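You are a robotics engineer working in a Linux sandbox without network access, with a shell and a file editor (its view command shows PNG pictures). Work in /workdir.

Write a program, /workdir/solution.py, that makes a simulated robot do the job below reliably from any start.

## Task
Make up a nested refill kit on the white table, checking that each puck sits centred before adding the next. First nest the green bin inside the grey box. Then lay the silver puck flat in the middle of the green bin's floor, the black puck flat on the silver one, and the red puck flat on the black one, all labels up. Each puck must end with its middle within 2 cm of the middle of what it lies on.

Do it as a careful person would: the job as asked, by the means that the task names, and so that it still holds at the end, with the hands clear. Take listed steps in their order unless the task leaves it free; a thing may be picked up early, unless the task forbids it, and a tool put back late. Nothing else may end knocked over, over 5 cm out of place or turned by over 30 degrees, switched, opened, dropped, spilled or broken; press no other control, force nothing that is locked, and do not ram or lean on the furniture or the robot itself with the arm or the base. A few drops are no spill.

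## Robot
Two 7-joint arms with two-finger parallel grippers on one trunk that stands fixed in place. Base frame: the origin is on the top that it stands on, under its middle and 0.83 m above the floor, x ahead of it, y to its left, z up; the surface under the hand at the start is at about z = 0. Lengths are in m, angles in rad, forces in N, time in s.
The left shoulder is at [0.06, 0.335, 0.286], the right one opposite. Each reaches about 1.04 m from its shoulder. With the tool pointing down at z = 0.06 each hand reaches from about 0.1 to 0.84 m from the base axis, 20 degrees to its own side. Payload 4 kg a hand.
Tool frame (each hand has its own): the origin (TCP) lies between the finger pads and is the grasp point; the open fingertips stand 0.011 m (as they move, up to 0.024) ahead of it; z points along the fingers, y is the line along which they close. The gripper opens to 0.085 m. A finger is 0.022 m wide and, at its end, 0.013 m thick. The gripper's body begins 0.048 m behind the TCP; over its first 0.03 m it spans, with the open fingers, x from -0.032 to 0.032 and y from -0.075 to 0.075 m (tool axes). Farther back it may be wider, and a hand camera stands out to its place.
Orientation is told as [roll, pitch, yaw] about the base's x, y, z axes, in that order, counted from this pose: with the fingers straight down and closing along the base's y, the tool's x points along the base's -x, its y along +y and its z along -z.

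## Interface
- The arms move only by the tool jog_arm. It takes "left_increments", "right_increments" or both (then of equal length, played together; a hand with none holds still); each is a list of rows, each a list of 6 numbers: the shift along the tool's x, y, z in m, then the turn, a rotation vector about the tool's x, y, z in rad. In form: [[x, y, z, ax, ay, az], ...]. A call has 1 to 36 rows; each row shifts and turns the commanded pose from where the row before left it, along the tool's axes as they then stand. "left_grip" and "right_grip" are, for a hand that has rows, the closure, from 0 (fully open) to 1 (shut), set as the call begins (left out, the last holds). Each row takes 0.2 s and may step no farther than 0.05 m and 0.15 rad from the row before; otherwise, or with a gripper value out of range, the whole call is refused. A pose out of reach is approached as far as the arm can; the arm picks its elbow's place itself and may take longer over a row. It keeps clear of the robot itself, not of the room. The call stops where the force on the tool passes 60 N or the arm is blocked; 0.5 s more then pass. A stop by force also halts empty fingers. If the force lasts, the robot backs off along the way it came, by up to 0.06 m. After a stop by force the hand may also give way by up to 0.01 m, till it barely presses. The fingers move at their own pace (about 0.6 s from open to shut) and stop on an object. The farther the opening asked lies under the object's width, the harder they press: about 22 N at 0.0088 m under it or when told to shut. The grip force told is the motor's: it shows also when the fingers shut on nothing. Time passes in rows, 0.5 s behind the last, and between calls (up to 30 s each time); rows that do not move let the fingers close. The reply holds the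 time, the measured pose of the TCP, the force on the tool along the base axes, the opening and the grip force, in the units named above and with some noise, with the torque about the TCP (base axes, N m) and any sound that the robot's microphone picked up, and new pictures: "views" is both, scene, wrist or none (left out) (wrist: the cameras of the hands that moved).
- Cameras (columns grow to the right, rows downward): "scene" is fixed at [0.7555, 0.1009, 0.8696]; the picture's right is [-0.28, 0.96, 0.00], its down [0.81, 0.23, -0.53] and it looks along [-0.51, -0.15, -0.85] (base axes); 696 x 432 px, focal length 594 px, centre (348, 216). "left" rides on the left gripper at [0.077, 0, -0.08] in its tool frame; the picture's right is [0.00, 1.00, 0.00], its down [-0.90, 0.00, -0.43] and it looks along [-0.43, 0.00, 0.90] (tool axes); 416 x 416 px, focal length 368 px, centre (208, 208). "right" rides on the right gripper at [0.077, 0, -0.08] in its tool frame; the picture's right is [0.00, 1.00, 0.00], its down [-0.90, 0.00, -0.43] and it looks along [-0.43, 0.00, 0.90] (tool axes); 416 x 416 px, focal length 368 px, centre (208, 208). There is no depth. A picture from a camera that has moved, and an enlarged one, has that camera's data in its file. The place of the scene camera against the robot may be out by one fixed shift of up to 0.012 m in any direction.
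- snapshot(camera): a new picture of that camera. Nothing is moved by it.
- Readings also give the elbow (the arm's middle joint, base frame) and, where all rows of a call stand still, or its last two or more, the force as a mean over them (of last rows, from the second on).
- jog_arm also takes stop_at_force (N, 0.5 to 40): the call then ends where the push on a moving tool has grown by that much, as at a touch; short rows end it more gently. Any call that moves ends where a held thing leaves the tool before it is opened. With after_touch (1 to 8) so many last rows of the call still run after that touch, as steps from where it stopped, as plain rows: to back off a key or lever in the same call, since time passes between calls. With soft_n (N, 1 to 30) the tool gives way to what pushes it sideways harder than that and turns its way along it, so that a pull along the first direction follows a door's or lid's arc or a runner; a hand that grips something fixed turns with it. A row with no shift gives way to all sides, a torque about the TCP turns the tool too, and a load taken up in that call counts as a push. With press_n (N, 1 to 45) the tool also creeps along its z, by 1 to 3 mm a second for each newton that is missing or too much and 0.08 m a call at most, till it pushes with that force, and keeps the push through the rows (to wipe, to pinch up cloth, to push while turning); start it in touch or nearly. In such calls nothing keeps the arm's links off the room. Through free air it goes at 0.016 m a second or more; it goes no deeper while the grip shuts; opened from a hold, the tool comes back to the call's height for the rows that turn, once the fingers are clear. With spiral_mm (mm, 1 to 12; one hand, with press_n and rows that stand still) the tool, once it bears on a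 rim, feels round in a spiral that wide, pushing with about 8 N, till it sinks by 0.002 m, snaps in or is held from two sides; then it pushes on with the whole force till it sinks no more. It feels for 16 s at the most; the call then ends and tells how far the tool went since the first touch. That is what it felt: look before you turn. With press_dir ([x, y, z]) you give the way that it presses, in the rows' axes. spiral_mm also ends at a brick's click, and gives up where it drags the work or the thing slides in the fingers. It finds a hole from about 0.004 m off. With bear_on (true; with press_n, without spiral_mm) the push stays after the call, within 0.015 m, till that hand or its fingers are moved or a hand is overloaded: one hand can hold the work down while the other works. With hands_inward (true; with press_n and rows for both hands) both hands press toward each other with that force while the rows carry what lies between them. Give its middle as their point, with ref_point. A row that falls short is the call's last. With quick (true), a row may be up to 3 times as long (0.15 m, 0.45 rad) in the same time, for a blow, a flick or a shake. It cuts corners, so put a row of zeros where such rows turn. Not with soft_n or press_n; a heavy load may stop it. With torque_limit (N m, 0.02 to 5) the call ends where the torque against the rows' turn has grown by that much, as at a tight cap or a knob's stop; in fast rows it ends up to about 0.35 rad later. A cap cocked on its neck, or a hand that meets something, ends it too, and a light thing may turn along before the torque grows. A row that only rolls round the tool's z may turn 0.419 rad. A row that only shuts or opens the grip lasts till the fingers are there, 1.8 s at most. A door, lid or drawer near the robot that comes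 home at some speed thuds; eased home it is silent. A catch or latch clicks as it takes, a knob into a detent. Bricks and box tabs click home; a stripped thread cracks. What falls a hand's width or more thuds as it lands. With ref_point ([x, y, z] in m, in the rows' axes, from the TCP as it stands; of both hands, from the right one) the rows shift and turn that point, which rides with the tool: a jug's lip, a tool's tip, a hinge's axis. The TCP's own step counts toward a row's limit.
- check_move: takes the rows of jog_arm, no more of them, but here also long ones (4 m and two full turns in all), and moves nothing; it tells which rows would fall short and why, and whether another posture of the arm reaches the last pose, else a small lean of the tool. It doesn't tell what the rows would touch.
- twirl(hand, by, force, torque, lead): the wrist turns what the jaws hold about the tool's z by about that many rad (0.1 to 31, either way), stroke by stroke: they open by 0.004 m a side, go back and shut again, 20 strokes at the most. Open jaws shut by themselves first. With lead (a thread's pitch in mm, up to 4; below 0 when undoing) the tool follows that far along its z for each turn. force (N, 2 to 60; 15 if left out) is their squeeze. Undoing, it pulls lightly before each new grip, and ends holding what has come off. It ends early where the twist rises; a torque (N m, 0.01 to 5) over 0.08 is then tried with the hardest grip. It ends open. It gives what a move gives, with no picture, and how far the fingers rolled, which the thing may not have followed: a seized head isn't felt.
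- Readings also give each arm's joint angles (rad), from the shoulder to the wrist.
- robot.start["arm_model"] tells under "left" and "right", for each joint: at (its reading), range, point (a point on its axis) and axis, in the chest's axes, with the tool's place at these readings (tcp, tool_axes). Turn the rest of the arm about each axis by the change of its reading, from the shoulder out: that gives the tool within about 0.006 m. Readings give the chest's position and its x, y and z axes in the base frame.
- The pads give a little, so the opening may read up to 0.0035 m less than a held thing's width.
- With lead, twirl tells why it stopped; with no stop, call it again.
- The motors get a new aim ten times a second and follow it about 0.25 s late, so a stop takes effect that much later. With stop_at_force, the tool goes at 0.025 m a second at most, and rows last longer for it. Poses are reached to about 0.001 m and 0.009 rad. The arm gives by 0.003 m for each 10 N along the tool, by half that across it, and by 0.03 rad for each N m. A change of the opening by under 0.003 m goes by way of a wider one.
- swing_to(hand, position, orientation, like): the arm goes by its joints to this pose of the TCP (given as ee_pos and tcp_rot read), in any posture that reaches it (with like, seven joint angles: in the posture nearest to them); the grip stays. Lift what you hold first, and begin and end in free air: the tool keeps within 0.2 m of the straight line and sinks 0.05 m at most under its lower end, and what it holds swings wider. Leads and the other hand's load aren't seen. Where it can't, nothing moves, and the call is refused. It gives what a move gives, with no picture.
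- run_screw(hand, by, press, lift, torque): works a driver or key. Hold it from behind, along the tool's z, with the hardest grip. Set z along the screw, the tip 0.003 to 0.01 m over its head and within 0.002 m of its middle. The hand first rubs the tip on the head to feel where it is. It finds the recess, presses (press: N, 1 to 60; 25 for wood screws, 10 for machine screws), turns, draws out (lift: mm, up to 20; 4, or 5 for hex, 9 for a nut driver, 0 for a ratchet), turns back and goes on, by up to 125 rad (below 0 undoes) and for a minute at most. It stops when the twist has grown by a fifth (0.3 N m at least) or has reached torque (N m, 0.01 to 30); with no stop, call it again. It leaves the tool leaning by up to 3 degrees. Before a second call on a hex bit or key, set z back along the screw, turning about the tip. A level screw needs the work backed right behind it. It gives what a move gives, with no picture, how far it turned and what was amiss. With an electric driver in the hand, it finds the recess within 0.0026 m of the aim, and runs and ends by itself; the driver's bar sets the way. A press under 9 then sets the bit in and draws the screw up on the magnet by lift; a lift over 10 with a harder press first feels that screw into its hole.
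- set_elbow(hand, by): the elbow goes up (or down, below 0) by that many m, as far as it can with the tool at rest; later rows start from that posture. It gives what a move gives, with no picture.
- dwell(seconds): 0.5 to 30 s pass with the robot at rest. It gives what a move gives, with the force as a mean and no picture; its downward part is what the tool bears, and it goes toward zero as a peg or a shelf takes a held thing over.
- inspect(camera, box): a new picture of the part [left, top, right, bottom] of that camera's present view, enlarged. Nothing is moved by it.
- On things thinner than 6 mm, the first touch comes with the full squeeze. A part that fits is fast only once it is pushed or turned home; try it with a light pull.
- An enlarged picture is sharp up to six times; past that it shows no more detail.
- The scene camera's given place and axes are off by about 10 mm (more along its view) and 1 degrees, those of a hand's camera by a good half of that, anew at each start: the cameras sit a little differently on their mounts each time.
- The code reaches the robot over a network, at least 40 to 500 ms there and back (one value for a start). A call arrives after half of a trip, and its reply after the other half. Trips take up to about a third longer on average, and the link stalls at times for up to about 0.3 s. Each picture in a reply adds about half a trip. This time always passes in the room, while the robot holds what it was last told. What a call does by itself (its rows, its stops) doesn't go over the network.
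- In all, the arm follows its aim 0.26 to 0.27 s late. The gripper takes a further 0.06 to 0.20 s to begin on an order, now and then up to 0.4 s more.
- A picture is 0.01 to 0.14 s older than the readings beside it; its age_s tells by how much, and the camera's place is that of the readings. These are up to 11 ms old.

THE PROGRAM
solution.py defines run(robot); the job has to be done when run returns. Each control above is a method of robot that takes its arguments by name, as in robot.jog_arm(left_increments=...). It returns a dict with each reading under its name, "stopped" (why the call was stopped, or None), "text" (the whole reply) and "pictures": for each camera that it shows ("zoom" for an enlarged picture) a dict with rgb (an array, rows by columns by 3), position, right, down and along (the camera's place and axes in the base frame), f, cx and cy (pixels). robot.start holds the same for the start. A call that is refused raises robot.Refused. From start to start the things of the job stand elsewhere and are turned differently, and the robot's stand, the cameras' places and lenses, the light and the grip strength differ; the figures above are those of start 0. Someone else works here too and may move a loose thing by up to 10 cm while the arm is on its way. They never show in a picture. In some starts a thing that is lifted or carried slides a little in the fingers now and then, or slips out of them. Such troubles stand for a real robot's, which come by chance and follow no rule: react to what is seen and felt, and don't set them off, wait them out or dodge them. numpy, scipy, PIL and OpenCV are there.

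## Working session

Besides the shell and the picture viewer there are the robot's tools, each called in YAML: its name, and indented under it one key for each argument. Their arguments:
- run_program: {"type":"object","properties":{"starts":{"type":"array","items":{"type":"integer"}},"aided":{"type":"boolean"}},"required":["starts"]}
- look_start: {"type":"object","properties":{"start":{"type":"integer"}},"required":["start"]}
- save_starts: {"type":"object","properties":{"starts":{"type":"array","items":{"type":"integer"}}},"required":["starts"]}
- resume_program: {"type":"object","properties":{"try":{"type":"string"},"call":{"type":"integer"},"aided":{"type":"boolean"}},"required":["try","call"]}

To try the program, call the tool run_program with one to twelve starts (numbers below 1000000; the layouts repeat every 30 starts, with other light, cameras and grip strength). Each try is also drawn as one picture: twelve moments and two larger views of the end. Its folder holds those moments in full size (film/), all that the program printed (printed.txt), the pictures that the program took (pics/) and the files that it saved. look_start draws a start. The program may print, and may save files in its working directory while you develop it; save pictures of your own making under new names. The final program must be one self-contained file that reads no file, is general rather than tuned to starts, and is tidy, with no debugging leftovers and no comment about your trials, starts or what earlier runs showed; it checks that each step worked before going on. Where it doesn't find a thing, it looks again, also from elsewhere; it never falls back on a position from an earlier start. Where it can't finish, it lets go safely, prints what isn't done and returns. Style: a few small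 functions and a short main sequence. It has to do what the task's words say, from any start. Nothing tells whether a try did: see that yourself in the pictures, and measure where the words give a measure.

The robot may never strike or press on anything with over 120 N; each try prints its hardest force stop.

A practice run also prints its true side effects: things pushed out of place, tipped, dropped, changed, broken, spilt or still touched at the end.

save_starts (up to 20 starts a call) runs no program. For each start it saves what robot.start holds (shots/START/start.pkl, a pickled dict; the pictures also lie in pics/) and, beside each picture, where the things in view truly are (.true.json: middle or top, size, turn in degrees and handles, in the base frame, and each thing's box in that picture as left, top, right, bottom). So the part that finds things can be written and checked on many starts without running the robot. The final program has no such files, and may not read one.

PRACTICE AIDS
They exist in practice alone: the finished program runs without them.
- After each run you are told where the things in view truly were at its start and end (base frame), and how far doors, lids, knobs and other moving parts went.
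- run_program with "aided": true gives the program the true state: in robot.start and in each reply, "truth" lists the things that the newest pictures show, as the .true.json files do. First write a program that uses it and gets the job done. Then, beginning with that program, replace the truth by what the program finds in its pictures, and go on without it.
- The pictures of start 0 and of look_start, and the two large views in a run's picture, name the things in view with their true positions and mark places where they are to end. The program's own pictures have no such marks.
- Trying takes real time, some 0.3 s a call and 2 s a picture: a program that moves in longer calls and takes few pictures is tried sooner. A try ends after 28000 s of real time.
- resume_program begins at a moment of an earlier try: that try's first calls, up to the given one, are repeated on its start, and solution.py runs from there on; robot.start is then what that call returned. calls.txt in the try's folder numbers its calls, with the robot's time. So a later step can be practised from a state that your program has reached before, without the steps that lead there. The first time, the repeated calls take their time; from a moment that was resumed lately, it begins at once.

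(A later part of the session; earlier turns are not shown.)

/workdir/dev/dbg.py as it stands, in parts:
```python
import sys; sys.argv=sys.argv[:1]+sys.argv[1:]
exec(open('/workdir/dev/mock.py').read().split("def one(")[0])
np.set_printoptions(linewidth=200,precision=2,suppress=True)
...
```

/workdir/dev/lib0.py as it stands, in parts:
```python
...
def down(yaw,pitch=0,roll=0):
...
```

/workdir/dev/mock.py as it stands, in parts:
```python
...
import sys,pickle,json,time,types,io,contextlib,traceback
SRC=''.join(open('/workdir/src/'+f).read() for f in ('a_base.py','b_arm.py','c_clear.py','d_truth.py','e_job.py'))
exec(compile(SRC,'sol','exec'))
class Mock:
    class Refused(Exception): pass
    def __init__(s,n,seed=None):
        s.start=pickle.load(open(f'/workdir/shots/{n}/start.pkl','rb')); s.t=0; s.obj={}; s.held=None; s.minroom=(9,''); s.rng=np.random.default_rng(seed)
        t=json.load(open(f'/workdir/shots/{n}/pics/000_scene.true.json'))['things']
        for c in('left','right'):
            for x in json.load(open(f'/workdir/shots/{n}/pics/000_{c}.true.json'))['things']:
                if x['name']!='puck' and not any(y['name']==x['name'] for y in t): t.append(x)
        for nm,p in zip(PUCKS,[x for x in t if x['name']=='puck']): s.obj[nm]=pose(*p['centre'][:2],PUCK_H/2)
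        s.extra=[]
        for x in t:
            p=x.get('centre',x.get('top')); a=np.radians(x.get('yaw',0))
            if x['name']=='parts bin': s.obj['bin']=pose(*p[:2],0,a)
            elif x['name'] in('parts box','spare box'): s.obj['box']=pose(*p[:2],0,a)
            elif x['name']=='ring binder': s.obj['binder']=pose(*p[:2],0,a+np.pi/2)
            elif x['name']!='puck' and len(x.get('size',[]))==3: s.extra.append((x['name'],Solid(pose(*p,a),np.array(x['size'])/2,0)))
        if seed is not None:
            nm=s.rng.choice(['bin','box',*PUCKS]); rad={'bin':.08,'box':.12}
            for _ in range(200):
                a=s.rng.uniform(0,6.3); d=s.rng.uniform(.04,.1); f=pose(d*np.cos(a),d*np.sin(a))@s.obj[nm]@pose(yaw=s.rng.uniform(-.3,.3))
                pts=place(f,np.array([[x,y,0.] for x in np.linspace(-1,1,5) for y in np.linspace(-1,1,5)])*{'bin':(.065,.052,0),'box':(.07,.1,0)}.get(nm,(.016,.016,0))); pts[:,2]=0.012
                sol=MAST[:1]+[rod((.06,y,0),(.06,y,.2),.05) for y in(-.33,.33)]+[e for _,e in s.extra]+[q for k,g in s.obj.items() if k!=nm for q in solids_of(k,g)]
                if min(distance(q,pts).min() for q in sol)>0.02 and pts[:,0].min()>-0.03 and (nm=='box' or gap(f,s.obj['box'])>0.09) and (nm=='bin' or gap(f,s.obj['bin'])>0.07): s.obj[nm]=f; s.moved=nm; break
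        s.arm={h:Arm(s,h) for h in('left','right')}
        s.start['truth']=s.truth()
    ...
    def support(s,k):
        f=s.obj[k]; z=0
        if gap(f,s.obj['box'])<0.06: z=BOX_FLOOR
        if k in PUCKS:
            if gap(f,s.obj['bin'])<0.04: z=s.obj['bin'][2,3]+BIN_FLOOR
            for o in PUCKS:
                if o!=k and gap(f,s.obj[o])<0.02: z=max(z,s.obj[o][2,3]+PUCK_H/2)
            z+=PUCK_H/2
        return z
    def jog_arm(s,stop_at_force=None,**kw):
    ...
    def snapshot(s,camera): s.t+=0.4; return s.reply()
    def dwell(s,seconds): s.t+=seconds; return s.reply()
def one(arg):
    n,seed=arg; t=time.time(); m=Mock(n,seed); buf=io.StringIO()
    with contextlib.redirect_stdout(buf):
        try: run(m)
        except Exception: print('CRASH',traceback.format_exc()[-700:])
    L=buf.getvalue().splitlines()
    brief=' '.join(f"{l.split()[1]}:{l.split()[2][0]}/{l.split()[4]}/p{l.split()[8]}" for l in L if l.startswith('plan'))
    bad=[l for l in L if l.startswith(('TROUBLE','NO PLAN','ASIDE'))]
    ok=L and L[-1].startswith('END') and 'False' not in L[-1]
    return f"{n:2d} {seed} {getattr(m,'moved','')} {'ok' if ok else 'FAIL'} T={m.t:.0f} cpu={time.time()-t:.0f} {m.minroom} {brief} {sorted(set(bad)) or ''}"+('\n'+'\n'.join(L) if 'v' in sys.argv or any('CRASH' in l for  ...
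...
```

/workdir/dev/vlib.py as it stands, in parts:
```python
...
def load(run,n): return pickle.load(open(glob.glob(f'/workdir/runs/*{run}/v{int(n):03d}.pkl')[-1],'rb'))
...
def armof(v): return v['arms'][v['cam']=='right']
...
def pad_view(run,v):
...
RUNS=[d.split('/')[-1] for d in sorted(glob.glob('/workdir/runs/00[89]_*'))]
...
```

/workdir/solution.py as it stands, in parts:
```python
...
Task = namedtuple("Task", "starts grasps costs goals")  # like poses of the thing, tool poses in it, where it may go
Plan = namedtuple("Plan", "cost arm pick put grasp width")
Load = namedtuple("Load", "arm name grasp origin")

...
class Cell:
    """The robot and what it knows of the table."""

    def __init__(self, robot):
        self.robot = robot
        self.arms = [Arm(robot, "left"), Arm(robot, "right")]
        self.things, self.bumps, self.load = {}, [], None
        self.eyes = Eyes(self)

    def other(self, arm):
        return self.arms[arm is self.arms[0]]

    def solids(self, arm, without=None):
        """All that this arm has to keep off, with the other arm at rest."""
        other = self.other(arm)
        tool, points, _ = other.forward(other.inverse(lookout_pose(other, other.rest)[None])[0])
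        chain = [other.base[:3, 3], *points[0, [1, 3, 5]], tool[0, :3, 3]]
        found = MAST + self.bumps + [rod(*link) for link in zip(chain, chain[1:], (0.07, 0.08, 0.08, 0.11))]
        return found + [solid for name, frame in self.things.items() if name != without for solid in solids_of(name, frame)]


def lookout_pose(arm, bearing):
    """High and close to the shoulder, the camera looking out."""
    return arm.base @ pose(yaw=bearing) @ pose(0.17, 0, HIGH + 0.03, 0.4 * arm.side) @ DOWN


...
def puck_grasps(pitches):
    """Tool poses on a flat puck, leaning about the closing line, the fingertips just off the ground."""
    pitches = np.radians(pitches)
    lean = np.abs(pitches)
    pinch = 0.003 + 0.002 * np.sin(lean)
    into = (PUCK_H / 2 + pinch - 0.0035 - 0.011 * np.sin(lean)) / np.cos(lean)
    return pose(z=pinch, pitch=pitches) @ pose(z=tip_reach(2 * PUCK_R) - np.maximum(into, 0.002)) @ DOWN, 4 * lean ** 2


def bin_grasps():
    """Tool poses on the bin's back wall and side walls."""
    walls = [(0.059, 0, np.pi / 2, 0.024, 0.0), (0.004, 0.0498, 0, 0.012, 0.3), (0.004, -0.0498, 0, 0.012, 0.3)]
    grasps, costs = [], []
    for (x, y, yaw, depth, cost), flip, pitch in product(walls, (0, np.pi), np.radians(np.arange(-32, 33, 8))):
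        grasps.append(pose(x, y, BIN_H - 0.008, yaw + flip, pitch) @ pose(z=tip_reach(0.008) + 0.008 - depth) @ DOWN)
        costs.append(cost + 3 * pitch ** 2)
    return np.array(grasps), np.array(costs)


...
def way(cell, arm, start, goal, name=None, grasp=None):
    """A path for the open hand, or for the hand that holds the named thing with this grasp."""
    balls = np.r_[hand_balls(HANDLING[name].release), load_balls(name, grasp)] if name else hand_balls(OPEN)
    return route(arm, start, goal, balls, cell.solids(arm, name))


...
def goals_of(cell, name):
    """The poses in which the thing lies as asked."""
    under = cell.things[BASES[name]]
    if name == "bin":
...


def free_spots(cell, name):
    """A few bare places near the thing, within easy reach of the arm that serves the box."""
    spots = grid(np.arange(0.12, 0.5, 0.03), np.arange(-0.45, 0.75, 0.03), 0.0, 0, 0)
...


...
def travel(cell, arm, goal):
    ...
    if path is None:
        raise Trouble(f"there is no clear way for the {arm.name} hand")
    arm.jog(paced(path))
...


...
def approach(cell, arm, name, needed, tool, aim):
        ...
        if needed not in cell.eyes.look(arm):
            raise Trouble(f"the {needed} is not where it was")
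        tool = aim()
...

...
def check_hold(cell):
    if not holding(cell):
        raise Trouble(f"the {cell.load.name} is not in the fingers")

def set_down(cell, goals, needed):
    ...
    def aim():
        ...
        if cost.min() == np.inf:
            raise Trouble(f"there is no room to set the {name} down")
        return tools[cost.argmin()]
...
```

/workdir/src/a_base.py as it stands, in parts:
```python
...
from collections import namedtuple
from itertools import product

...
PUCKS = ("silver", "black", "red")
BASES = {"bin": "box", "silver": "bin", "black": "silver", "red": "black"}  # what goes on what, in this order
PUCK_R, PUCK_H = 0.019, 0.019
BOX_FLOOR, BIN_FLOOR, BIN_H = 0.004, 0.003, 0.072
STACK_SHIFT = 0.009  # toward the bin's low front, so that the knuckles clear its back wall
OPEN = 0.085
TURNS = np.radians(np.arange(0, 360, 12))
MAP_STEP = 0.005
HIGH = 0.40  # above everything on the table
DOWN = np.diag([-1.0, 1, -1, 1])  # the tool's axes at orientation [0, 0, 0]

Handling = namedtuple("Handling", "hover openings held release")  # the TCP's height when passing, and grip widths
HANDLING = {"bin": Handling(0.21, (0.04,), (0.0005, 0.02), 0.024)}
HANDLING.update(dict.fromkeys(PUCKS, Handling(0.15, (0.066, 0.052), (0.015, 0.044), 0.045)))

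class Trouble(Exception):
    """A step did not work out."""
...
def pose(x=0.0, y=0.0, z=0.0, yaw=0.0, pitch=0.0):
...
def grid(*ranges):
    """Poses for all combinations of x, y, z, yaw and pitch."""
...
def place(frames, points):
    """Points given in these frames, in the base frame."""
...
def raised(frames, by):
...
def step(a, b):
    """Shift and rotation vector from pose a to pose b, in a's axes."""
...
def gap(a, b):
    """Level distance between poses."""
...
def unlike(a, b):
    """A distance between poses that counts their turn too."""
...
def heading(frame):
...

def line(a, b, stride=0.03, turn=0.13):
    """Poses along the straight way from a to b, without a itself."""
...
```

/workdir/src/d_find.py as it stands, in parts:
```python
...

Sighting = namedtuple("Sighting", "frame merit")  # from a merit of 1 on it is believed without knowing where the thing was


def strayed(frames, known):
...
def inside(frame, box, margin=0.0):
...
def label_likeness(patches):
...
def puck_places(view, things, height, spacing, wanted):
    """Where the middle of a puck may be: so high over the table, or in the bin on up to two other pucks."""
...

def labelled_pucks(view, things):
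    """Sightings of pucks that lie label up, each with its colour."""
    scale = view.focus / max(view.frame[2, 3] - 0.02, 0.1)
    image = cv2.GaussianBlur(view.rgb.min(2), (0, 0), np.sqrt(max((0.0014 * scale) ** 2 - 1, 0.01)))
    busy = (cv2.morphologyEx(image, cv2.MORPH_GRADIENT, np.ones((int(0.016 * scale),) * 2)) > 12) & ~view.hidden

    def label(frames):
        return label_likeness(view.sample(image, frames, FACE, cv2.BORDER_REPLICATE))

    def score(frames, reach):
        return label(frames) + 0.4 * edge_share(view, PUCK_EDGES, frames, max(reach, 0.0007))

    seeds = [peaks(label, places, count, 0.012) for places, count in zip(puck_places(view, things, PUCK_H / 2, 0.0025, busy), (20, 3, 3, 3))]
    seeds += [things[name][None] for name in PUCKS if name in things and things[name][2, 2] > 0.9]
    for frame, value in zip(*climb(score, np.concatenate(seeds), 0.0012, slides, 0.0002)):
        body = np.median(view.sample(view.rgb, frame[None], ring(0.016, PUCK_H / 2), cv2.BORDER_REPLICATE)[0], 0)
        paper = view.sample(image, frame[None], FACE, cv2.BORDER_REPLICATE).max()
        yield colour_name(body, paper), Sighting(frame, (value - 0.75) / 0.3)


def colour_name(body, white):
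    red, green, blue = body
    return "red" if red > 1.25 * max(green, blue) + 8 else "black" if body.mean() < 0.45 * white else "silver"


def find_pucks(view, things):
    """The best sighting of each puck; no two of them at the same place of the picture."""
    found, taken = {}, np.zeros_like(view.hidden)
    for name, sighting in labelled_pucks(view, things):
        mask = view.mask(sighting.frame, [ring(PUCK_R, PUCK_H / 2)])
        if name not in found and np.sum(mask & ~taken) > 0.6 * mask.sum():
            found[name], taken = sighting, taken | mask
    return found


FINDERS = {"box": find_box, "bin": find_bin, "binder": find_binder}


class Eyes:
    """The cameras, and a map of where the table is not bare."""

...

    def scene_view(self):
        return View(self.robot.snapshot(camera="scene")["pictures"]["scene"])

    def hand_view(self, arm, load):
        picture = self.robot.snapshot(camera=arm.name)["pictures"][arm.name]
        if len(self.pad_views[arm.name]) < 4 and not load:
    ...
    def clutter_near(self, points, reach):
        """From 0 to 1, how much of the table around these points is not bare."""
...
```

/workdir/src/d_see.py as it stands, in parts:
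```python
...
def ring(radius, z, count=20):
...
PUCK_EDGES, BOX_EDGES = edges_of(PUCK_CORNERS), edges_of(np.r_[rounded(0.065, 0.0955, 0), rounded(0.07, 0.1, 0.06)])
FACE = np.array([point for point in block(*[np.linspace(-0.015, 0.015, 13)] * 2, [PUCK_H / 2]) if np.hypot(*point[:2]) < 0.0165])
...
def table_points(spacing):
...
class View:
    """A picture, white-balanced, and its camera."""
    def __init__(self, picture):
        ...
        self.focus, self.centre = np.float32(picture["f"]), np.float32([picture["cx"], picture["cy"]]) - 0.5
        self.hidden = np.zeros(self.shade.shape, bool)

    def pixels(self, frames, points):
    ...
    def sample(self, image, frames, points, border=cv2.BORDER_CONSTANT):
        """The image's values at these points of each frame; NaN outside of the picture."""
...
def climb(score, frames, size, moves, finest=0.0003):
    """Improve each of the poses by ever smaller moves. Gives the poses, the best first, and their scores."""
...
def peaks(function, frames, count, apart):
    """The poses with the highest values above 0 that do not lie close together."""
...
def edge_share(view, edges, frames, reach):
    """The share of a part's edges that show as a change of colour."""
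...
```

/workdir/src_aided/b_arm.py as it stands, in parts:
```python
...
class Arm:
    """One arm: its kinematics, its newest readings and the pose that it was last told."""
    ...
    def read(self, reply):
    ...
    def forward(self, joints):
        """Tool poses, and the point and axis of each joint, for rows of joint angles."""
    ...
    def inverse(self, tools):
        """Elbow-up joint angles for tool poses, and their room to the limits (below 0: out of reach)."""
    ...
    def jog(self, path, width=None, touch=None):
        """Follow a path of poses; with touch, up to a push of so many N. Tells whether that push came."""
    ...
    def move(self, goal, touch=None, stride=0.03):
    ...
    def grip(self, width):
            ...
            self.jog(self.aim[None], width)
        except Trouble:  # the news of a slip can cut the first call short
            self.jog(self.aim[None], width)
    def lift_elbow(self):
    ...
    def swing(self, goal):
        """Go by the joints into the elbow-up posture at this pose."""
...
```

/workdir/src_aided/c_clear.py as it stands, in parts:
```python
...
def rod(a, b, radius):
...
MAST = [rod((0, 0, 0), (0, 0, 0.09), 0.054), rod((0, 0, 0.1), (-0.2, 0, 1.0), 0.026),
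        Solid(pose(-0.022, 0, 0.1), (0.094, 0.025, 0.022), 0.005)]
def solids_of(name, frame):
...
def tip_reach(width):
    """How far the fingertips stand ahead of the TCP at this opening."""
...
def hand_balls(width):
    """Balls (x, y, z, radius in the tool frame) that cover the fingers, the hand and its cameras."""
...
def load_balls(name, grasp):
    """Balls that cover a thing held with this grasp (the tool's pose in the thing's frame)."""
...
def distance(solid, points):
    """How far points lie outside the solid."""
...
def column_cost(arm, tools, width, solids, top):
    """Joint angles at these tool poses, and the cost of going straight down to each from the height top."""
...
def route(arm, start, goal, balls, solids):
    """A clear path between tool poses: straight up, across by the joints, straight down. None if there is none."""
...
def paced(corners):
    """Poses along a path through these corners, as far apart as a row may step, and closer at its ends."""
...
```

```bash
cd /workdir && cat > src/e_job.py <<'E'


# ---------------------------------------------------------------- planning

Plan = namedtuple("Plan", "cost arm pick put grasp width")
Load = namedtuple("Load", "arm name grasp origin")


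class Cell:
    """The robot and what it knows of the table."""

    def __init__(self, robot):
        self.robot, self.eyes = robot, Eyes(robot)
        self.arms = [Arm(robot, "left"), Arm(robot, "right")]
        self.things, self.unsure = {}, {"box", *BASES}
        self.load, self.tried = None, []

    def other(self, arm):
        return self.arms[arm is self.arms[0]]

    def solids(self, arm, without=None):
        """All that this arm has to keep off, with the other arm at rest."""
        other = self.other(arm)
        tool, points, _ = other.forward(other.inverse(lookout_pose(other, other.rest)[None])[0])
        chain = [other.base[:3, 3], *points[0, [1, 3, 5]], tool[0, :3, 3]]
        found = MAST + [rod(*link) for link in zip(chain, chain[1:], (0.07, 0.08, 0.08, 0.11))]
        return found + [solid for name, frame in self.things.items() if name != without for solid in solids_of(name, frame)]

    def look(self, arm, names, merits=None):
        """Take a picture, without an arm by the scene camera, and note those things that it shows better than the merits."""
        view, merits = self.eyes.view(arm, self.load), {} if merits is None else merits
        for name in names:
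            frame, merit = find(view, self.things, name)
            if merit > merits.get(name, 1):
                merits[name] = merit
                self.note(name, frame)
        return merits

    def note(self, name, frame):
        """Keep a thing's pose; where the bin has moved, the pucks in it have gone along."""
        before = self.things.get(name, frame)
        if name == "bin" and gap(before, frame) > 0.01:
            for puck in set(PUCKS) & set(self.things):
                if gap(self.things[puck], before) < 0.05:
                    self.things[puck] = frame @ np.linalg.inv(before) @ self.things[puck]
        self.things[name] = frame
        self.unsure.discard(name)

    def doubt(self, name, why):
        self.unsure.add(name)
        return Trouble(f"the {name} {why}")


def lookout_pose(arm, bearing):
    """High and close to the shoulder, the camera looking out."""
    return arm.base @ pose(yaw=bearing) @ pose(0.17, 0, HIGH + 0.03, 0.4 * arm.side) @ DOWN


def hovering(name, tool):
    return raised(tool, HANDLING[name].hover - tool[2, 3])


def puck_grasps(*pitches):
    """Tool poses on a flat puck, leaning about the closing line, the fingertips just off the ground."""
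    pitches = np.radians(pitches)
    lean = np.abs(pitches)
    pinch = 0.003 + 0.002 * np.sin(lean)
    into = (PUCK_H / 2 + pinch - 0.0035 - 0.011 * np.sin(lean)) / np.cos(lean)
    return pose(z=pinch, pitch=pitches) @ pose(z=tip_reach(2 * PUCK_R) - np.maximum(into, 0.002)) @ DOWN


def bin_grasps():
    """Tool poses on the bin's back wall and side walls."""
    walls = [(0.059, 0, np.pi / 2, 0.024), (0.004, 0.0498, 0, 0.012), (0.004, -0.0498, 0, 0.012)]
    return np.array([pose(x, y, BIN_H - 0.008, yaw + flip, pitch) @ pose(z=tip_reach(0.008) + 0.008 - depth) @ DOWN
                     for (x, y, yaw, depth), flip, pitch in product(walls, (0, np.pi), np.radians(LEANS))])


def reach_costs(cell, arm, name, tools, width):
    """Joint angles at these tool poses, and what it costs to go there and down: tight room, lean, turning, earlier failures."""
    joints, cost = column_cost(arm, tools, width, cell.solids(arm, name), HANDLING[name].hover)
    cost += 1.8 * np.arccos(np.clip(-tools[..., 2, 2], -1, 1)) ** 2 + 0.08 * np.abs(joints - arm.joints).max(-1)
    return joints, cost + sum(2.0 * (unlike(tools, tool) < 0.03) for tool in cell.tried)


def clutter_costs(cell, tools, width):
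    """What it costs that low parts of the hand come down where the table is not bare."""
    balls = hand_balls(width)
    centres = place(tools, balls[:, :3])
    return 3 * np.max(cell.eyes.clutter_near(centres, 0.004) * (centres[..., 2] - balls[:, 3] < 0.025), -1)


def way(cell, arm, start, goal, name=None, grasp=None):
    """A path for the open hand, or for the hand that holds the named thing with this grasp."""
    balls = np.r_[hand_balls(HANDLING[name].release), load_balls(name, grasp)] if name else hand_balls(OPEN)
    return route(arm, start, goal, balls, cell.solids(arm, name))


def best_plan(cell, name, grasps, goals, arms):
    """The cheapest way for one of the arms to take the thing with one of the grasps and set it on one of the goals, or None."""
    frame, plans, puts = cell.things[name], [], goals[:, None] @ grasps
    picks = (frame @ pose(yaw=TURNS if name in PUCKS and label_up(frame) else [0]))[:, None] @ grasps
    for arm in arms if len(goals) else ():
        put_joints, put_cost = reach_costs(cell, arm, name, puts, HANDLING[name].release)
        for narrower, width in enumerate(HANDLING[name].openings):
            joints, cost = reach_costs(cell, arm, name, picks, width)
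            cost += clutter_costs(cell, picks, width) + 0.4 * narrower + 6 * np.abs(grasps[:, 1, 3])
            total = cost[:, None] + put_cost + 0.08 * np.abs(joints[:, None] - put_joints).max(-1)
            for index in np.argsort(total, axis=None)[:5]:
                start, goal, grasp = np.unravel_index(index, total.shape)
                plans.append(Plan(total.flat[index], arm, picks[start, grasp], puts[goal, grasp], grasps[grasp], width))
    for plan in sorted((plan for plan in plans if plan.cost < np.inf), key=lambda plan: plan.cost):
        above = hovering(name, plan.pick)
        if way(cell, plan.arm, above, hovering(name, plan.put), name, plan.grasp) is not None and (
                lined_up(plan.arm.aim, above) or way(cell, plan.arm, plan.arm.aim, above) is not None):
            return plan
    return None


def goals_of(cell, name):
    """The poses in which the thing lies as asked."""
    under = cell.things[BASES[name]]
    if name == "bin":
        return under @ grid(0, 0, BOX_FLOOR, (np.pi / 2, -np.pi / 2), 0)
    if name == "silver":
        return under @ grid(-STACK_SHIFT, 0, BIN_FLOOR + PUCK_H / 2, TURNS, 0)
    return raised(grid(*under[:3, 3], heading(cell.things["bin"]) + TURNS, 0), PUCK_H)


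def free_spots(cell, name):
    """A few bare places near the thing, within easy reach of the arm that serves the box."""
    spots = grid(np.arange(0.12, 0.56, 0.02), np.arange(-0.45, 0.75, 0.02), 0.0, 0, 0)
    box, reach = cell.things["box"], 0.09 if name == "bin" else 0.06
    server = min(cell.arms, key=lambda arm: abs(gap(arm.base, box) - 0.42))
    room = np.min([distance(solid, spots[:, :3, 3] + (0, 0, 0.01)) for solid in cell.solids(server, name)], 0)
    spots = spots[(room > reach) & (np.abs(gap(spots, server.base) - 0.45) < 0.16) & (gap(spots, box) > 0.15)]
    return peaks(lambda some: 2 - gap(some, cell.things[name]) - 30 * cell.eyes.clutter_near(some[:, :3, 3], reach / 3), spots, 8, 0.05)


def moves_for(cell, name):
    """Ways to bring the thing on, the most direct first: grasps, and stopovers on the table (None: where it belongs)."""
    def stopovers(z, pitch):
        return (spots[:, None] @ grid(0, 0, z, TURNS[::2], pitch)).reshape(-1, 4, 4)

    spots, flat = free_spots(cell, name), puck_grasps(*LEANS)
    if name == "bin":
        return [(bin_grasps(), None), (bin_grasps(), stopovers(0, 0))]
    if label_up(cell.things[name]) > 0:
        return [(flat, None), (flat, stopovers(PUCK_H / 2, 0))]
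    on_edge, tipping = stopovers(PUCK_R, np.pi / 2), puck_grasps(-40)  # a puck is turned over by two quarter turns
    if len(on_edge):
        costs = [reach_costs(cell, arm, name, on_edge @ tipping, HANDLING[name].openings[0])[1] for arm in cell.arms]
        on_edge = on_edge[np.min(costs, 0) + clutter_costs(cell, on_edge @ tipping, OPEN) < 3.5]
    if label_up(cell.things[name]) < 0:
        return [(DOWN @ puck_grasps(50), on_edge), (DOWN @ flat, stopovers(PUCK_H / 2, np.pi))]
    by_faces = pose(pitch=-np.pi / 2) @ pose(yaw=[[np.pi / 2], [-np.pi / 2]]) @ puck_grasps(-16, 0, 16)
    return [(tipping, stopovers(PUCK_H / 2, 0)), (by_faces.reshape(-1, 4, 4), on_edge)]


def sits(cell, name):
    """Whether the thing was seen to lie centred on what it belongs on."""
    if cell.unsure & {name, BASES[name]}:
        return False
    frame, under = cell.things[name], cell.things[BASES[name]]
    if name == "bin":
        return inside(frame, under, (-0.04, -0.055))
    level = abs(frame[2, 3] - goals_of(cell, name)[0, 2, 3]) < 0.01
    return level and label_up(frame) > 0 and gap(frame, under) < (0.016 if name == "silver" else 0.011)


def undone(cell):
    """The things from the first one on that does not sit."""
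    return list(dropwhile(lambda name: sits(cell, name), BASES))


# ---------------------------------------------------------------- moving and searching

def lined_up(a, b):
    return gap(a, b) < 0.015 and np.abs(step(a, b)[3:]).max() < 0.25


def travel(cell, arm, goal):
    if lined_up(arm.aim, goal):
        arm.move(goal)
        return
    path = way(cell, arm, arm.aim, goal, *(cell.load[1:3] if cell.load else ()))
    if path is None:
        raise Trouble(f"there is no clear way for the {arm.name} hand")
    arm.jog(paced(path))
    arm.lift_elbow()


def go_to_lookout(cell, arm, bearing=None):
    goal = lookout_pose(arm, arm.rest if bearing is None else bearing)
    if arm.aim[2, 3] < HIGH - 0.01:
        x, y = (arm.aim - arm.base)[:2, 3]
        travel(cell, arm, raised(lookout_pose(arm, np.clip(np.arctan2(y, x), *arm.bearings)), -0.02))
    if np.abs(step(arm.aim, goal)).max() > 0.01:
        arm.swing(goal)


def survey(cell):
    """Raise both hands, look over the whole table and keep the best sighting of each thing."""
    (left, right), merits = cell.arms, {}
    for arm in cell.arms:
        arm.jog(line(arm.aim, raised(arm.aim, HIGH + 0.01 - arm.aim[2, 3])), HANDLING["red"].openings[0])
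    for arm, bearing in ((right, 0.7), (right, None), (left, -0.6), (left, 0.2), (left, None)):
        go_to_lookout(cell, arm, bearing)
        cell.look(arm, ("binder", "box", *BASES), merits)


def look_closely(cell, frame, names):
    """Look for these things from above this place."""
    tools = grid(*frame[:2, 3], 0.25, TURNS, np.radians((0, 16))) @ DOWN @ pose(0.02)
    costs = np.array([reach_costs(cell, arm, "bin", tools, OPEN)[1] + gap(arm.aim, frame) for arm in cell.arms])
    if costs.min() < np.inf:
        arm, tool = cell.arms[costs.min(1).argmin()], tools[costs.min(0).argmin()]
        go_to_lookout(cell, cell.other(arm))
        travel(cell, arm, tool)
        cell.look(arm, names)


def search(cell, name):
    """Look from above where the thing was, then from the lookouts, then by the scene camera, till it is seen."""
    last = cell.things.get(name)
    if last is not None:
        look_closely(cell, last, ("box", "bin") if name in ("box", "bin") else [name])
    views = [(arm, bearing) for arm in cell.arms for bearing in np.linspace(*arm.bearings, 6)]
    for arm, bearing in sorted(views, key=lambda view: gap(lookout_pose(*view) @ pose(-0.17), pose(0.35) if last is None else last)):
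        if name in cell.unsure:
            go_to_lookout(cell, cell.other(arm))
            go_to_lookout(cell, arm, bearing)
            cell.look(arm, [name])
    if name in cell.unsure and not cell.look(None, [name]):
        raise Trouble(f"the {name} cannot be found")


# ---------------------------------------------------------------- picking and placing

def has_moved(cell, arm, name):
    before = cell.things[name]
    cell.look(arm, [name])
    return gap(before, cell.things[name]) > 0.008


def approach(cell, arm, name, tool, aim, landmark):
    """Come down over the pose that aim() gives from its own look, till the landmark stays where it was seen."""
    for _ in range(5):
        travel(cell, arm, hovering(name, tool))
        tool = aim()
        if lined_up(hovering(name, tool), arm.aim):
            arm.move(raised(tool, LOW))
            if not landmark or not has_moved(cell, arm, landmark):
                return tool
    raise Trouble(f"the {arm.name} hand could not line up")


def holding(cell):
    low, high = HANDLING[cell.load.name].held
    return low < cell.load.arm.width < high


def check_hold(cell):
    if not holding(cell):
        raise Trouble(f"the {cell.load.name} is not in the fingers")


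def pick(cell, name, plan, replan):
    def aim():
        nonlocal plan
        if not cell.look(arm, [name]):
            cell.tried.append(plan.pick)
            raise cell.doubt(name, "is not where it was")
        plan = replan([arm]) if label_up(cell.things[name]) == side_up else None
        if not plan:
            raise Trouble(f"the {name} cannot be taken as planned")
        if abs(arm.width - plan.width) > 0.004:
            arm.grip(plan.width)
        return plan.pick

    arm, side_up = plan.arm, label_up(cell.things[name])
    tool = approach(cell, arm, name, plan.pick, aim, name)
    cell.tried.append(tool)
    if arm.move(tool, touch=TOUCH):
        if arm.at[2, 3] > tool[2, 3] + 0.006:
            raise cell.doubt(name, "is not clear for the fingers")
        arm.move(raised(arm.at, 0.002))
    if name == "bin" and has_moved(cell, arm, name):
        raise Trouble("the bin was moved")
    cell.load = Load(arm, name, plan.grasp, tool)
    cell.unsure.add(name)
    arm.grip(0)
    check_hold(cell)
    arm.move(hovering(name, tool), stride=0.02)


def set_down(cell, stopovers):
    """Lower the load where it belongs, or on one of the stopovers, till it bears there, and let go."""
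    def best_tool():
        check_hold(cell)
        tools = (goals_of(cell, name) if stopovers is None else stopovers) @ grasp
        cost = reach_costs(cell, arm, name, tools, HANDLING[name].release)[1]
        if cost.min() == np.inf:
            raise Trouble(f"there is no room to set the {name} down")
        return tools[cost.argmin()]

    def aim():
        if stopovers is None:
            seen = cell.look(arm, dict.fromkeys((landmark or base, base)))
            if landmark and landmark not in seen:
                raise cell.doubt(landmark, "is not where it was")
            if undone(cell)[0] != name:
                raise cell.doubt(undone(cell)[0], "no longer sits")
        return best_tool()

    arm, name, grasp, _ = cell.load
    base, landmark = BASES[name], "bin" if name in PUCKS and stopovers is None else None
    tool = approach(cell, arm, name, best_tool(), aim, landmark)
    if not arm.move(raised(tool, -0.009), touch=TOUCH) or arm.at[2, 3] > tool[2, 3] + HANDLING[name].sag:
        cell.tried.append(tool)
        raise cell.doubt(base, f"did not take the {name} at the right height")
    release(cell, tool)


def release(cell, tool):
    arm, name, grasp, _ = cell.load
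    cell.things[name], cell.load = tool @ np.linalg.inv(grasp), None
    arm.grip(HANDLING[name].release)
    arm.move(hovering(name, arm.aim))
    cell.look(arm, [name])


def transfer(cell, name, aside=False):
    """Carry the thing to where it belongs, or else to a stopover on its way there."""
    def plan_for(arms):
        return best_plan(cell, name, grasps, goals_of(cell, name) if stopovers is None else stopovers, arms)

    for grasps, stopovers in moves_for(cell, name):
        plan = None if aside and stopovers is None else plan_for(cell.arms)
        if plan:
            go_to_lookout(cell, cell.other(plan.arm))
            pick(cell, name, plan, plan_for)
            set_down(cell, stopovers)
            cell.tried.clear()
            return
    raise cell.doubt(name, "lies where no hand can take it")


def free_hands(cell):
    """After trouble: put back what is still held, and raise the open hands."""
    cell.robot.dwell(seconds=1.0)
    if cell.load:
        arm, name, _, origin = cell.load
        arm.grip(0)
        if holding(cell):
            travel(cell, arm, hovering(name, origin))
            arm.move(raised(origin, -0.009), touch=TOUCH)
            release(cell, origin)
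        else:
            cell.load = None
            arm.grip(HANDLING[name].release)
    for arm in cell.arms:
        if arm.aim[2, 3] < HANDLING["bin"].hover:
            arm.move(hovering("bin", arm.aim))


# ---------------------------------------------------------------- the job

def next_step(cell):
    """Bring the first thing that does not sit one step on."""
    name, *later = undone(cell)
    for needed in ("box", BASES[name], name):
        if needed in cell.unsure:
            search(cell, needed)
            return
    in_box = [puck for puck in (name, *later) if puck in PUCKS and puck in cell.things and inside(cell.things[puck], cell.things["box"])]
    if set(in_box) - {name}:
        transfer(cell, max(in_box, key=lambda puck: cell.things[puck][2, 3]), aside=True)
        return
    if name == "bin":
        look_closely(cell, cell.things["box"], ["box"])
    transfer(cell, name)
    if name == "bin":
        cell.unsure.add("box")


def attempt(action, cell):
    """Run an action; tells whether it went without trouble."""
    try:
        action(cell)
    except Trouble as trouble:
        print("Trouble:", trouble)
        return False
    return True


def withdraw(cell):
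    for arm in cell.arms:
        go_to_lookout(cell, arm)


def run(robot):
    cell = Cell(robot)
    fine = any(attempt(survey, cell) for _ in range(3))
    for _ in range(MOST_STEPS):
        if undone(cell):
            fine = attempt(next_step if fine else free_hands, cell) and True
    if not fine:
        attempt(free_hands, cell)
    attempt(withdraw, cell)
    for name, base in BASES.items():
        print(f"NOT DONE: the {name} on the {base}" if name in undone(cell) else
              f"The {name} sits on the {base}, {1000 * gap(cell.things[name], cell.things[base]):.0f} mm off its middle.")
E
python3 - <<'E'
import re
p='/workdir/src/a_base.py'; s=open(p).read()
s=s.replace("from itertools import product","from itertools import dropwhile, product")
s=s.replace('''MAP_STEP = 0.005
HIGH = 0.40  # above everything on the table
''','''LEANS = np.arange(-32, 33, 8)
MAP_STEP = 0.005
HIGH = 0.40  # above everything on the table
LOW = 0.07  # the last look is taken from this far above a grasp
TOUCH = 4  # N
MOST_STEPS = 60
''')
s=s.replace('''Handling = namedtuple("Handling", "hover openings held release")  # the TCP's height when passing, and grip widths
HANDLING = {"bin": Handling(0.21, (0.04,), (0.0005, 0.02), 0.024)}
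HANDLING.update(dict.fromkeys(PUCKS, Handling(0.15, (0.066, 0.052), (0.015, 0.044), 0.045)))''','''# The TCP's height when passing, how far the thing may sag in the fingers, and the grip's widths before, on and off it.
Handling = namedtuple("Handling", "hover sag openings held release")
HANDLING = {"bin": Handling(0.21, 0.03, (0.04,), (0.0005, 0.02), 0.024)}
HANDLING.update(dict.fromkeys(PUCKS, Handling(0.15, 0.012, (0.066, 0.052), (0.015, 0.044), 0.045)))''')
s=s.replace('''def line(a, b,''','''def label_up(frame):
    """1 for a puck that lies label up, 0 on its edge, -1 label down."""
    return round(frame[2, 2])


def line(a, b,''')
open(p,'w').write(s)

p='/workdir/src/d_find.py'; s=open(p).read()
a=s.index('def labelled_pucks'); b=s.index('class Eyes')
s=s[:a]+'''def labelled_pucks(view, things):
    """Sightings of pucks that lie label up."""
    busy = (cv2.morphologyEx(view.paper, cv2.MORPH_GRADIENT, np.ones((int(0.016 * view.scale),) * 2)) > 12) & ~view.hidden

    def label(frames):
        return label_likeness(view.sample(view.paper, frames, FACE, cv2.BORDER_REPLICATE))

    def score(frames, reach):
        return label(frames) + 0.4 * edge_share(view, PUCK_EDGES, frames, max(reach, 0.0007))

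    seeds = [peaks(label, places, count, 0.012) for places, count in zip(puck_places(view, things, PUCK_H / 2, 0.0025, busy), (20, 3, 3, 3))]
    seeds += [things[name][None] for name in PUCKS if name in things and label_up(things[name]) > 0]
    return [Sighting(frame, (value - 0.75) / 0.3) for frame, value in zip(*climb(score, np.concatenate(seeds), 0.0012, slides, 0.0002))]


def colour_name(view, frame, things):
    """Which puck this is. In the bin a side shows green, but there it is known which of them was laid where."""
    top, side = ring(0.016, PUCK_H / 2), ring(PUCK_R, 0)
    side = side[np.argsort(side @ (np.linalg.inv(frame) @ view.frame)[:3, 3])[-5:]]
    top, side = (np.median(view.sample(view.rgb, frame[None], part, cv2.BORDER_REPLICATE)[0], 0) for part in (top, side))
    if top[0] > 1.25 * top[1:].max() + 8:
        return "red"
    white = view.sample(view.paper, frame[None], FACE, cv2.BORDER_REPLICATE).max()
    tone = (top + side).mean() / 2 / white
    if "bin" in things and gap(frame, things["bin"]) < 0.055:
        tone = top.mean() / white + 0.12 * (expected(frame, things.get("silver")) - expected(frame, things.get("black")))
    return "black" if tone < 0.45 else "silver"


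def expected(frame, known):
    return int(frame is not None and known is not None and np.linalg.norm((frame - known)[:3, 3]) < 0.014)


def find_puck(view, things, name):
    """The best sighting of this puck that does not lie under a better one in the picture."""
    sightings = []
    for frame, merit in labelled_pucks(view, things):
        colour = colour_name(view, frame, things)
        sightings.append((merit + TRUST * expected(frame, things.get(colour)), merit, colour, frame))
    taken = np.zeros_like(view.hidden)
    for _, merit, colour, frame in sorted(sightings, key=lambda sighting: -sighting[0]):
        mask = view.mask(frame, [ring(PUCK_R, PUCK_H / 2)])
        if colour == name and np.sum(mask & ~taken) > 0.6 * mask.sum():
            return Sighting(frame, merit)
        taken |= mask
    return Sighting(None, 0)


def find(view, things, name):
    """A sighting of the thing; one at its known place needs less to be believed."""
    finders = {"box": find_box, "bin": find_bin, "binder": find_binder}
    frame, merit = finders[name](view, things) if name in finders else find_puck(view, things, name)
    return Sighting(frame, merit + TRUST * expected(frame, things.get(name)))


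'''+s[b:]
s=s.replace('''    def scene_view(self):
        return View(self.robot.snapshot(camera="scene")["pictures"]["scene"])

    def hand_view(self, arm, load):
''','''    def view(self, arm, load):
        if arm is None:
            return View(self.robot.snapshot(camera="scene")["pictures"]["scene"])
''')
s=s.replace('''Sighting = namedtuple("Sighting", "frame merit")  # from a merit of 1 on it is believed without knowing where the thing was
''','''Sighting = namedtuple("Sighting", "frame merit")  # from a merit of 1 on it is believed
TRUST = 0.7  # added to the merit where the thing is known to be
''')
open(p,'w').write(s)
p='/workdir/src/d_see.py'; s=open(p).read()
s=s.replace('''        self.hidden = np.zeros(self.shade.shape, bool)
''','''        self.scale = self.focus / max(self.frame[2, 3] - 0.02, 0.1)  # pixels per m on the table
        self.paper = cv2.GaussianBlur(self.rgb.min(2), (0, 0), np.sqrt(max((0.0014 * self.scale) ** 2 - 1, 0.01)))
        self.hidden = np.zeros(self.shade.shape, bool)
''')
open(p,'w').write(s)
E
cat > dev/t20.py <<'E'
exec(open('/workdir/dev/vlib.py').read())
from multiprocessing import Pool
def job(run):
    L=[]
    for n,v in views(run):
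        if v['cam']=='scene': continue
        view=pad_view(run,v); z=armof(v)[0][2,3]; th={**v['known'],**v['out']}
        th={k:pose(0.003,-0.002)@f for k,f in th.items() if '_' not in k}
        if n<6: th={}
        for k in ('box','bin','binder'):
            if k==v['held'] or (k=='binder' and n>5) or (k=='box' and n>5 and (v['held'] in PUCKS or z<0.12)): continue
            tr=v['out'].get(k,v['known'].get(k))
            if tr is None or (n>5 and gap(tr,armof(v)[0])>0.1): continue
            t=time.time(); f,m=find(view,th,k); t=time.time()-t
            e,a=(gap(f,tr)*1000,np.degrees(heading(np.linalg.inv(tr)@f))) if f is not None else (999,0)
            if k!='bin': a=(a+90)%180-90
            L.append(dict(tag=f"{run[9:]}:{n} z{z:.2f} {v['held'] or ''}",k=k,e=e,a=a,m=m,t=t,n=n,z=z,held=v['held'],run=run))
    return L
if __name__=='__main__':
    with Pool(2) as p: R=sum(p.map(job,RUNS),[])
    pickle.dump(R,open('/workdir/dev/t20.pkl','wb'))
    f=lambda A:' | '.join(f"{r['tag']} e{r['e']:.0f} a{r['a']:.0f} m{r['m']:.1f}" for r in A)
    for k in ('box','bin','binder'):
        A=[r for r in R if r['k']==k]; print('==',k,len(A),'t',np.mean([r['t'] for r in A]).round(2))
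        print('lookout best',f([max([r for r in A if r['run']==run and r['n']<6],key=lambda r:r['m']) for run in RUNS if any(r['run']==run for r in A)]))
        print('lookout worst believed',f(sorted([r for r in A if r['n']<6 and r['m']>1],key=lambda r:-r['e'])[:5]))
        B=[r for r in A if r['n']>5]
        print('close worst',f(sorted([r for r in B if r['m']>1],key=lambda r:-r['e'])[:10])); print('close unseen',f([r for r in B if r['m']<=1][:20]))
E
export OMP_NUM_THREADS=1 OPENBLAS_NUM_THREADS=1; time python3 dev/t20.py
```

```text
== box 149 t 0.65
lookout best 0:0 z0.43  e2 a-1 m2.4 | 1:0 z0.43  e3 a-1 m2.0 | 26:2 z0.43  e4 a1 m1.7 | 32:0 z0.43  e13 a1 m3.7 | 33:2 z0.43  e2 a0 m2.6 | 35:0 z0.43  e4 a0 m2.8 | 37:0 z0.43  e11 a0 m2.6 | 38:0 z0.43  e4 a-0 m2.3 | 41:3 z0.43  e9 a0 m2.3 | 42:0 z0.43  e1 a-2 m1.4 | 47:0 z0.43  e5 a-0 m3.6 | 48:2 z0.43  e12 a0 m2.5 | 54:4 z0.43  e5 a0 m4.3
lookout worst believed 41:0 z0.43  e790 a73 m1.3 | 32:0 z0.43  e13 a1 m3.7 | 48:2 z0.43  e12 a0 m2.5 | 37:0 z0.43  e11 a0 m2.6 | 41:3 z0.43  e9 a0 m2.3
close worst 1:19 z0.15  e21 a0 m1.3 | 26:15 z0.15 bin e11 a1 m1.1 | 37:9 z0.21 bin e9 a0 m1.8 | 33:30 z0.15  e9 a0 m1.7 | 1:33 z0.15  e9 a-2 m2.1 | 1:26 z0.15  e8 a-1 m1.5 | 26:39 z0.15  e8 a1 m2.1 | 54:9 z0.21 bin e7 a0 m1.7 | 54:10 z0.15 bin e7 a0 m1.4 | 35:9 z0.21 bin e6 a-1 m1.6
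close unseen 0:12 z0.21 bin e3 a-0 m1.0 | 1:9 z0.21 bin e8 a0 m0.8 | 38:33 z0.15  e3 a-4 m0.8 | 42:33 z0.15  e410 a-1 m0.9 | 48:31 z0.15  e5 a-3 m0.8
== bin 294 t 0.71
lookout best 0:2 z0.43  e4 a0 m3.7 | 1:3 z0.43  e3 a-1 m3.6 | 26:3 z0.43  e3 a0 m3.7 | 32:2 z0.43  e1 a-0 m3.6 | 33:2 z0.43  e3 a0 m3.6 | 35:2 z0.43  e3 a-0 m3.8 | 37:2 z0.43  e6 a0 m3.4 | 38:2 z0.43  e3 a-1 m3.5 | 41:4 z0.43  e2 a1 m3.8 | 42:4 z0.43  e2 a-0 m3.5 | 47:3 z0.43  e3 a0 m3.7 | 48:4 z0.43  e12 a0 m3.5 | 54:4 z0.43  e7 a-0 m3.6
lookout worst believed 48:4 z0.43  e12 a0 m3.5 | 48:2 z0.43  e11 a-0 m3.2 | 48:3 z0.43  e10 a-0 m3.5 | 54:3 z0.43  e9 a-0 m1.3 | 54:4 z0.43  e7 a-0 m3.6
close worst 54:25 z0.05 black e11 a12 m1.3 | 47:21 z0.03 silver e8 a0 m1.5 | 37:21 z0.11 silver e6 a-0 m2.4 | 42:18 z0.03 silver e5 a-0 m1.3 | 33:21 z0.10 silver e5 a-0 m2.5 | 0:21 z0.03 silver e4 a0 m1.2 | 1:18 z0.03 silver e4 a0 m1.3 | 37:22 z0.04 silver e4 a3 m1.5 | 35:51 z0.15 red e4 a1 m3.3 | 41:38 z0.15 black e4 a-1 m3.7
close unseen 32:8 z0.07  e1 a0 m1.0
== binder 52 t 0.49
lookout best 0:3 z0.43  e7 a3 m34.3 | 1:3 z0.43  e5 a0 m22.8 | 26:3 z0.43  e8 a3 m29.3 | 32:3 z0.43  e3 a2 m26.1 | 33:3 z0.43  e6 a2 m25.0 | 35:3 z0.43  e1 a0 m19.6 | 37:3 z0.43  e3 a2 m31.8 | 38:3 z0.43  e2 a2 m26.6 | 42:3 z0.43  e3 a0 m27.2 | 47:3 z0.43  e3 a2 m32.1 | 48:3 z0.43  e11 a0 m24.7
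lookout worst believed 48:3 z0.43  e11 a0 m24.7 | 0:2 z0.43  e10 a3 m6.3 | 42:2 z0.43  e8 a3 m12.4 | 1:2 z0.43  e8 a2 m6.4 | 26:3 z0.43  e8 a3 m29.3
close worst 
close unseen 
real	3m7.509s
user	5m48.213s
sys	0m3.963s
```

```bash
cd /workdir && python3 - <<'E'
p='/workdir/src/e_job.py'; s=open(p).read()
s=s.replace('''def has_moved(cell, arm, name):
    before = cell.things[name]
    cell.look(arm, [name])
    return gap(before, cell.things[name]) > 0.008
''','''def has_moved(cell, arm, name, by=0.008):
    """Look from a poor place: only a clear move of the thing is noted."""
    frame, merit = find(cell.eyes.view(arm, cell.load), cell.things, name)
    moved = merit > 1 and gap(frame, cell.things[name]) > by
    if moved:
        cell.note(name, frame)
    return moved
''')
s=s.replace('''def set_down(cell, stopovers):''','''def check_base(cell, arm, name):
    """With the thing in hand, see where its base is now, and that all that was laid before still sits."""
    if name == "bin":
        has_moved(cell, arm, "box", 0.02)
    elif "bin" not in cell.look(arm, sorted({"bin", BASES[name]})):
        raise cell.doubt("bin", "is not where it was")
    elif undone(cell)[0] != name:
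        raise cell.doubt(undone(cell)[0], "no longer sits")


def set_down(cell, stopovers):''')
s=s.replace('''            seen = cell.look(arm, dict.fromkeys((landmark or base, base)))
            if landmark and landmark not in seen:
                raise cell.doubt(landmark, "is not where it was")
            if undone(cell)[0] != name:
                raise cell.doubt(undone(cell)[0], "no longer sits")
''','''            check_base(cell, arm, name)
''')
s=s.replace('''    base, landmark = BASES[name], "bin" if name in PUCKS and stopovers is None else None
    tool = approach(cell, arm, name, best_tool(), aim, landmark)
''','''    tool = approach(cell, arm, name, best_tool(), aim, "bin" if name in PUCKS and stopovers is None else None)
''').replace('raise cell.doubt(base, f"did not','raise cell.doubt(BASES[name], f"did not')
s=s.replace('''    if name == "bin":
        look_closely(cell, cell.things["box"], ["box"])
    transfer(cell, name)
    if name == "bin":
        cell.unsure.add("box")
''','''    transfer(cell, name)
    if name == "bin":
        cell.unsure.add("box")
''')
s=s.replace('''        cell.look(arm, ("binder", "box", *BASES), merits)
''','''        cell.look(arm, ("binder", "box", *BASES), merits)
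    cell.unsure.add("box")  # it has to be known better than it shows from afar
''')
s=s.replace("cell) and True","cell)")
open(p,'w').write(s)

p='/workdir/dev/mock.py'; s=open(p).read()
s=s.replace("('a_base.py','b_arm.py','c_clear.py','d_truth.py','e_job.py')","('a_base.py','b_arm.py','c_clear.py','d_see.py','d_find.py','e_job.py')")
s=s.replace("class Mock:",'''class Eyes(Eyes):
    def view(s,arm,load):
        m=s.robot; P=table_points(MAP_STEP).copy(); P[...,2]=0.01; m.t+=0.4
        sol=MAST[:1]+[e for _,e in m.extra]+[q for k,g in m.obj.items() for q in solids_of(k,g)]
        s.clutter=1.0*(np.min([distance(q,P) for q in sol],0)<0.005)
        return m
def find(m,things,name): return Sighting(m.obj[name].copy(),2) if name in m.obj else Sighting(None,0)
_pick=pick
def pick(cell,name,plan,replan):
    print('plan',name,plan.arm.name,'cost','%.1f'%plan.cost,'w',plan.width,'pitch','%.0f'%np.degrees(np.arcsin(plan.pick[2,0]))); _pick(cell,name,plan,replan)
class Mock:''')
s=s.replace("        s.arm={h:Arm","""        if len(sys.argv)>3 and sys.argv[3] in('down','edge'):
            k=PUCKS[(n+(seed or 0))%3]; s.obj[k]=pose(*s.obj[k][:2,3],*((PUCK_H/2,0,np.pi) if sys.argv[3]=='down' else (PUCK_R,s.rng.uniform(0,6.3),np.pi/2)))
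        s.arm={h:Arm""")
s=s.replace("            z+=PUCK_H/2\n","            z+=PUCK_H/2 if label_up(f) else PUCK_R\n")
s=s.replace("bad=[l for l in L if l.startswith(('TROUBLE','NO PLAN','ASIDE'))]","bad=[l for l in L if l.startswith('Trouble')]")
s=s.replace("ok=L and L[-1].startswith('END') and 'False' not in L[-1]","ok=L and L[-1].startswith('The red sits')")
open(p,'w').write(s)
E
export OMP_NUM_THREADS=1 OPENBLAS_NUM_THREADS=1; time python3 dev/mock.py "range(30)" "[None]"
```

```text
 0 None  ok T=180 cpu=19 (0.036, 'binder left jog t=103') bin:r/0.7/p0 silver:r/2.1/p0 black:l/2.7/p8 red:r/1.8/p8 
 1 None  ok T=177 cpu=17 (0.014, 'cross screwdriver right jog t=76') bin:r/1.6/p0 silver:r/2.3/p0 black:l/2.9/p-8 red:l/1.5/p-16 
 2 None  ok T=162 cpu=19 (0.017, 'cross screwdriver left jog t=81') bin:l/1.6/p16 silver:l/2.0/p0 black:l/2.9/p8 red:l/1.5/p16 
 3 None  ok T=168 cpu=20 (0.012, 'binder left jog t=2') bin:l/0.7/p-8 silver:l/2.2/p-8 black:l/2.7/p-16 red:l/1.6/p-8 
 4 None  ok T=176 cpu=21 (0.01, 'binder left jog t=34') bin:l/1.0/p-8 silver:l/2.4/p-8 black:l/2.7/p-16 red:r/1.9/p-16 
 5 None  ok T=170 cpu=20 (0.013, 'binder left jog t=46') bin:l/1.7/p-16 silver:l/2.2/p0 black:l/2.5/p-8 red:l/1.4/p8 
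 6 None  ok T=148 cpu=22 (0.02, 'mast right jog t=92') bin:r/1.5/p0 silver:r/2.1/p0 black:r/2.6/p8 red:r/1.3/p8 
 7 None  ok T=168 cpu=23 (0.009, 'mast left jog t=112') bin:r/0.6/p0 silver:r/2.3/p-8 black:l/3.2/p16 red:l/1.7/p16 
 8 None  ok T=174 cpu=21 (0.059, 'binder left jog t=79') bin:r/1.0/p-8 silver:l/2.8/p16 black:l/2.5/p8 red:l/2.4/p24 
 9 None  ok T=167 cpu=18 (0.014, 'cross screwdriver right jog t=82') bin:r/0.8/p8 silver:r/2.1/p0 black:r/2.7/p-16 red:r/2.4/p-24 
10 None  ok T=157 cpu=16 (0.025, 'mast right jog t=102') bin:r/0.7/p0 silver:r/2.0/p0 black:r/2.4/p-8 red:r/1.3/p-8 
11 None  ok T=176 cpu=16 (0.016, 'cross screwdriver left jog t=73') bin:l/0.6/p0 silver:l/2.6/p8 black:l/4.1/p-32 red:l/3.4/p-32 
12 None  ok T=176 cpu=15 (0.008, 'binder left jog t=51') bin:l/2.4/p8 silver:l/2.2/p0 black:l/2.7/p8 red:r/2.5/p-24 
13 None  ok T=167 cpu=15 (0.026, 'mast left jog t=116') bin:r/1.1/p16 silver:l/2.3/p0 black:l/2.4/p8 red:l/1.3/p8 
14 None  ok T=181 cpu=16 (0.01, 'mast right jog t=118') bin:l/2.1/p-8 silver:l/2.2/p0 black:r/3.0/p8 red:r/1.4/p-8 
15 None  ok T=182 cpu=18 (0.033, 'binder left jog t=2') bin:l/0.8/p0 silver:r/2.2/p0 black:r/2.5/p8 red:r/1.8/p-16 
16 None  ok T=171 cpu=14 (0.007, 'mast right jog t=111') bin:r/1.0/p0 silver:r/2.1/p0 black:r/3.6/p-16 red:r/2.8/p-32 
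17 None  ok T=175 cpu=19 (0.002, 'mast left jog t=109') bin:r/0.9/p0 silver:l/2.3/p0 black:l/3.3/p8 red:r/2.3/p-16 
18 None  ok T=185 cpu=22 (0.005, 'binder right jog t=44') bin:r/1.5/p24 silver:r/2.1/p0 black:r/3.5/p-24 red:r/1.4/p8 
19 None  ok T=175 cpu=21 (0.042, 'binder left jog t=50') bin:l/1.1/p-16 silver:l/2.4/p8 black:l/2.5/p-8 red:r/1.9/p-16 
20 None  ok T=179 cpu=25 (0.033, 'binder right jog t=45') bin:r/1.2/p16 silver:r/2.1/p0 black:l/2.6/p8 red:r/1.7/p-8 
21 None  ok T=169 cpu=21 (0.014, 'mast right jog t=89') bin:r/1.3/p0 silver:r/2.4/p0 black:r/2.8/p8 red:r/1.5/p-8 
22 None  ok T=167 cpu=17 (0.035, 'binder right jog t=36') bin:r/0.9/p16 silver:r/2.1/p0 black:l/2.7/p-8 red:l/1.3/p8 
23 None  ok T=174 cpu=19 (0.019, 'binder right jog t=41') bin:r/1.7/p0 silver:r/2.2/p0 black:r/2.7/p-16 red:r/1.4/p-8 
24 None  ok T=174 cpu=17 (0.094, 'cross screwdriver left jog t=144') bin:l/1.1/p-8 silver:l/3.0/p-16 black:l/3.7/p-24 red:l/2.0/p-16 
25 None  ok T=154 cpu=18 (0.016, 'cross screwdriver right jog t=72') bin:r/0.7/p0 silver:r/2.1/p0 black:r/2.5/p-8 red:r/1.3/p-8 
26 None  ok T=185 cpu=17 (0.0, 'mast right jog t=125') bin:l/1.1/p-16 silver:r/2.4/p0 black:r/4.3/p-8 red:r/1.6/p-16 
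27 None  ok T=166 cpu=18 (0.016, 'cross screwdriver right jog t=68') bin:r/0.6/p0 silver:r/2.2/p0 black:l/3.5/p-16 red:l/2.0/p-24 
28 None  ok T=174 cpu=21 (0.056, 'cross screwdriver right jog t=90') bin:l/1.3/p-16 silver:r/2.4/p8 black:r/2.5/p8 red:r/1.6/p8 
29 None  ok T=207 cpu=22 (0.009, 'binder left jog t=56') bin:l/2.0/p-8 silver:r/2.2/p0 black:l/3.2/p-16 red:r/1.7/p8 
real	4m47.036s
user	9m15.626s
sys	0m7.682s
```

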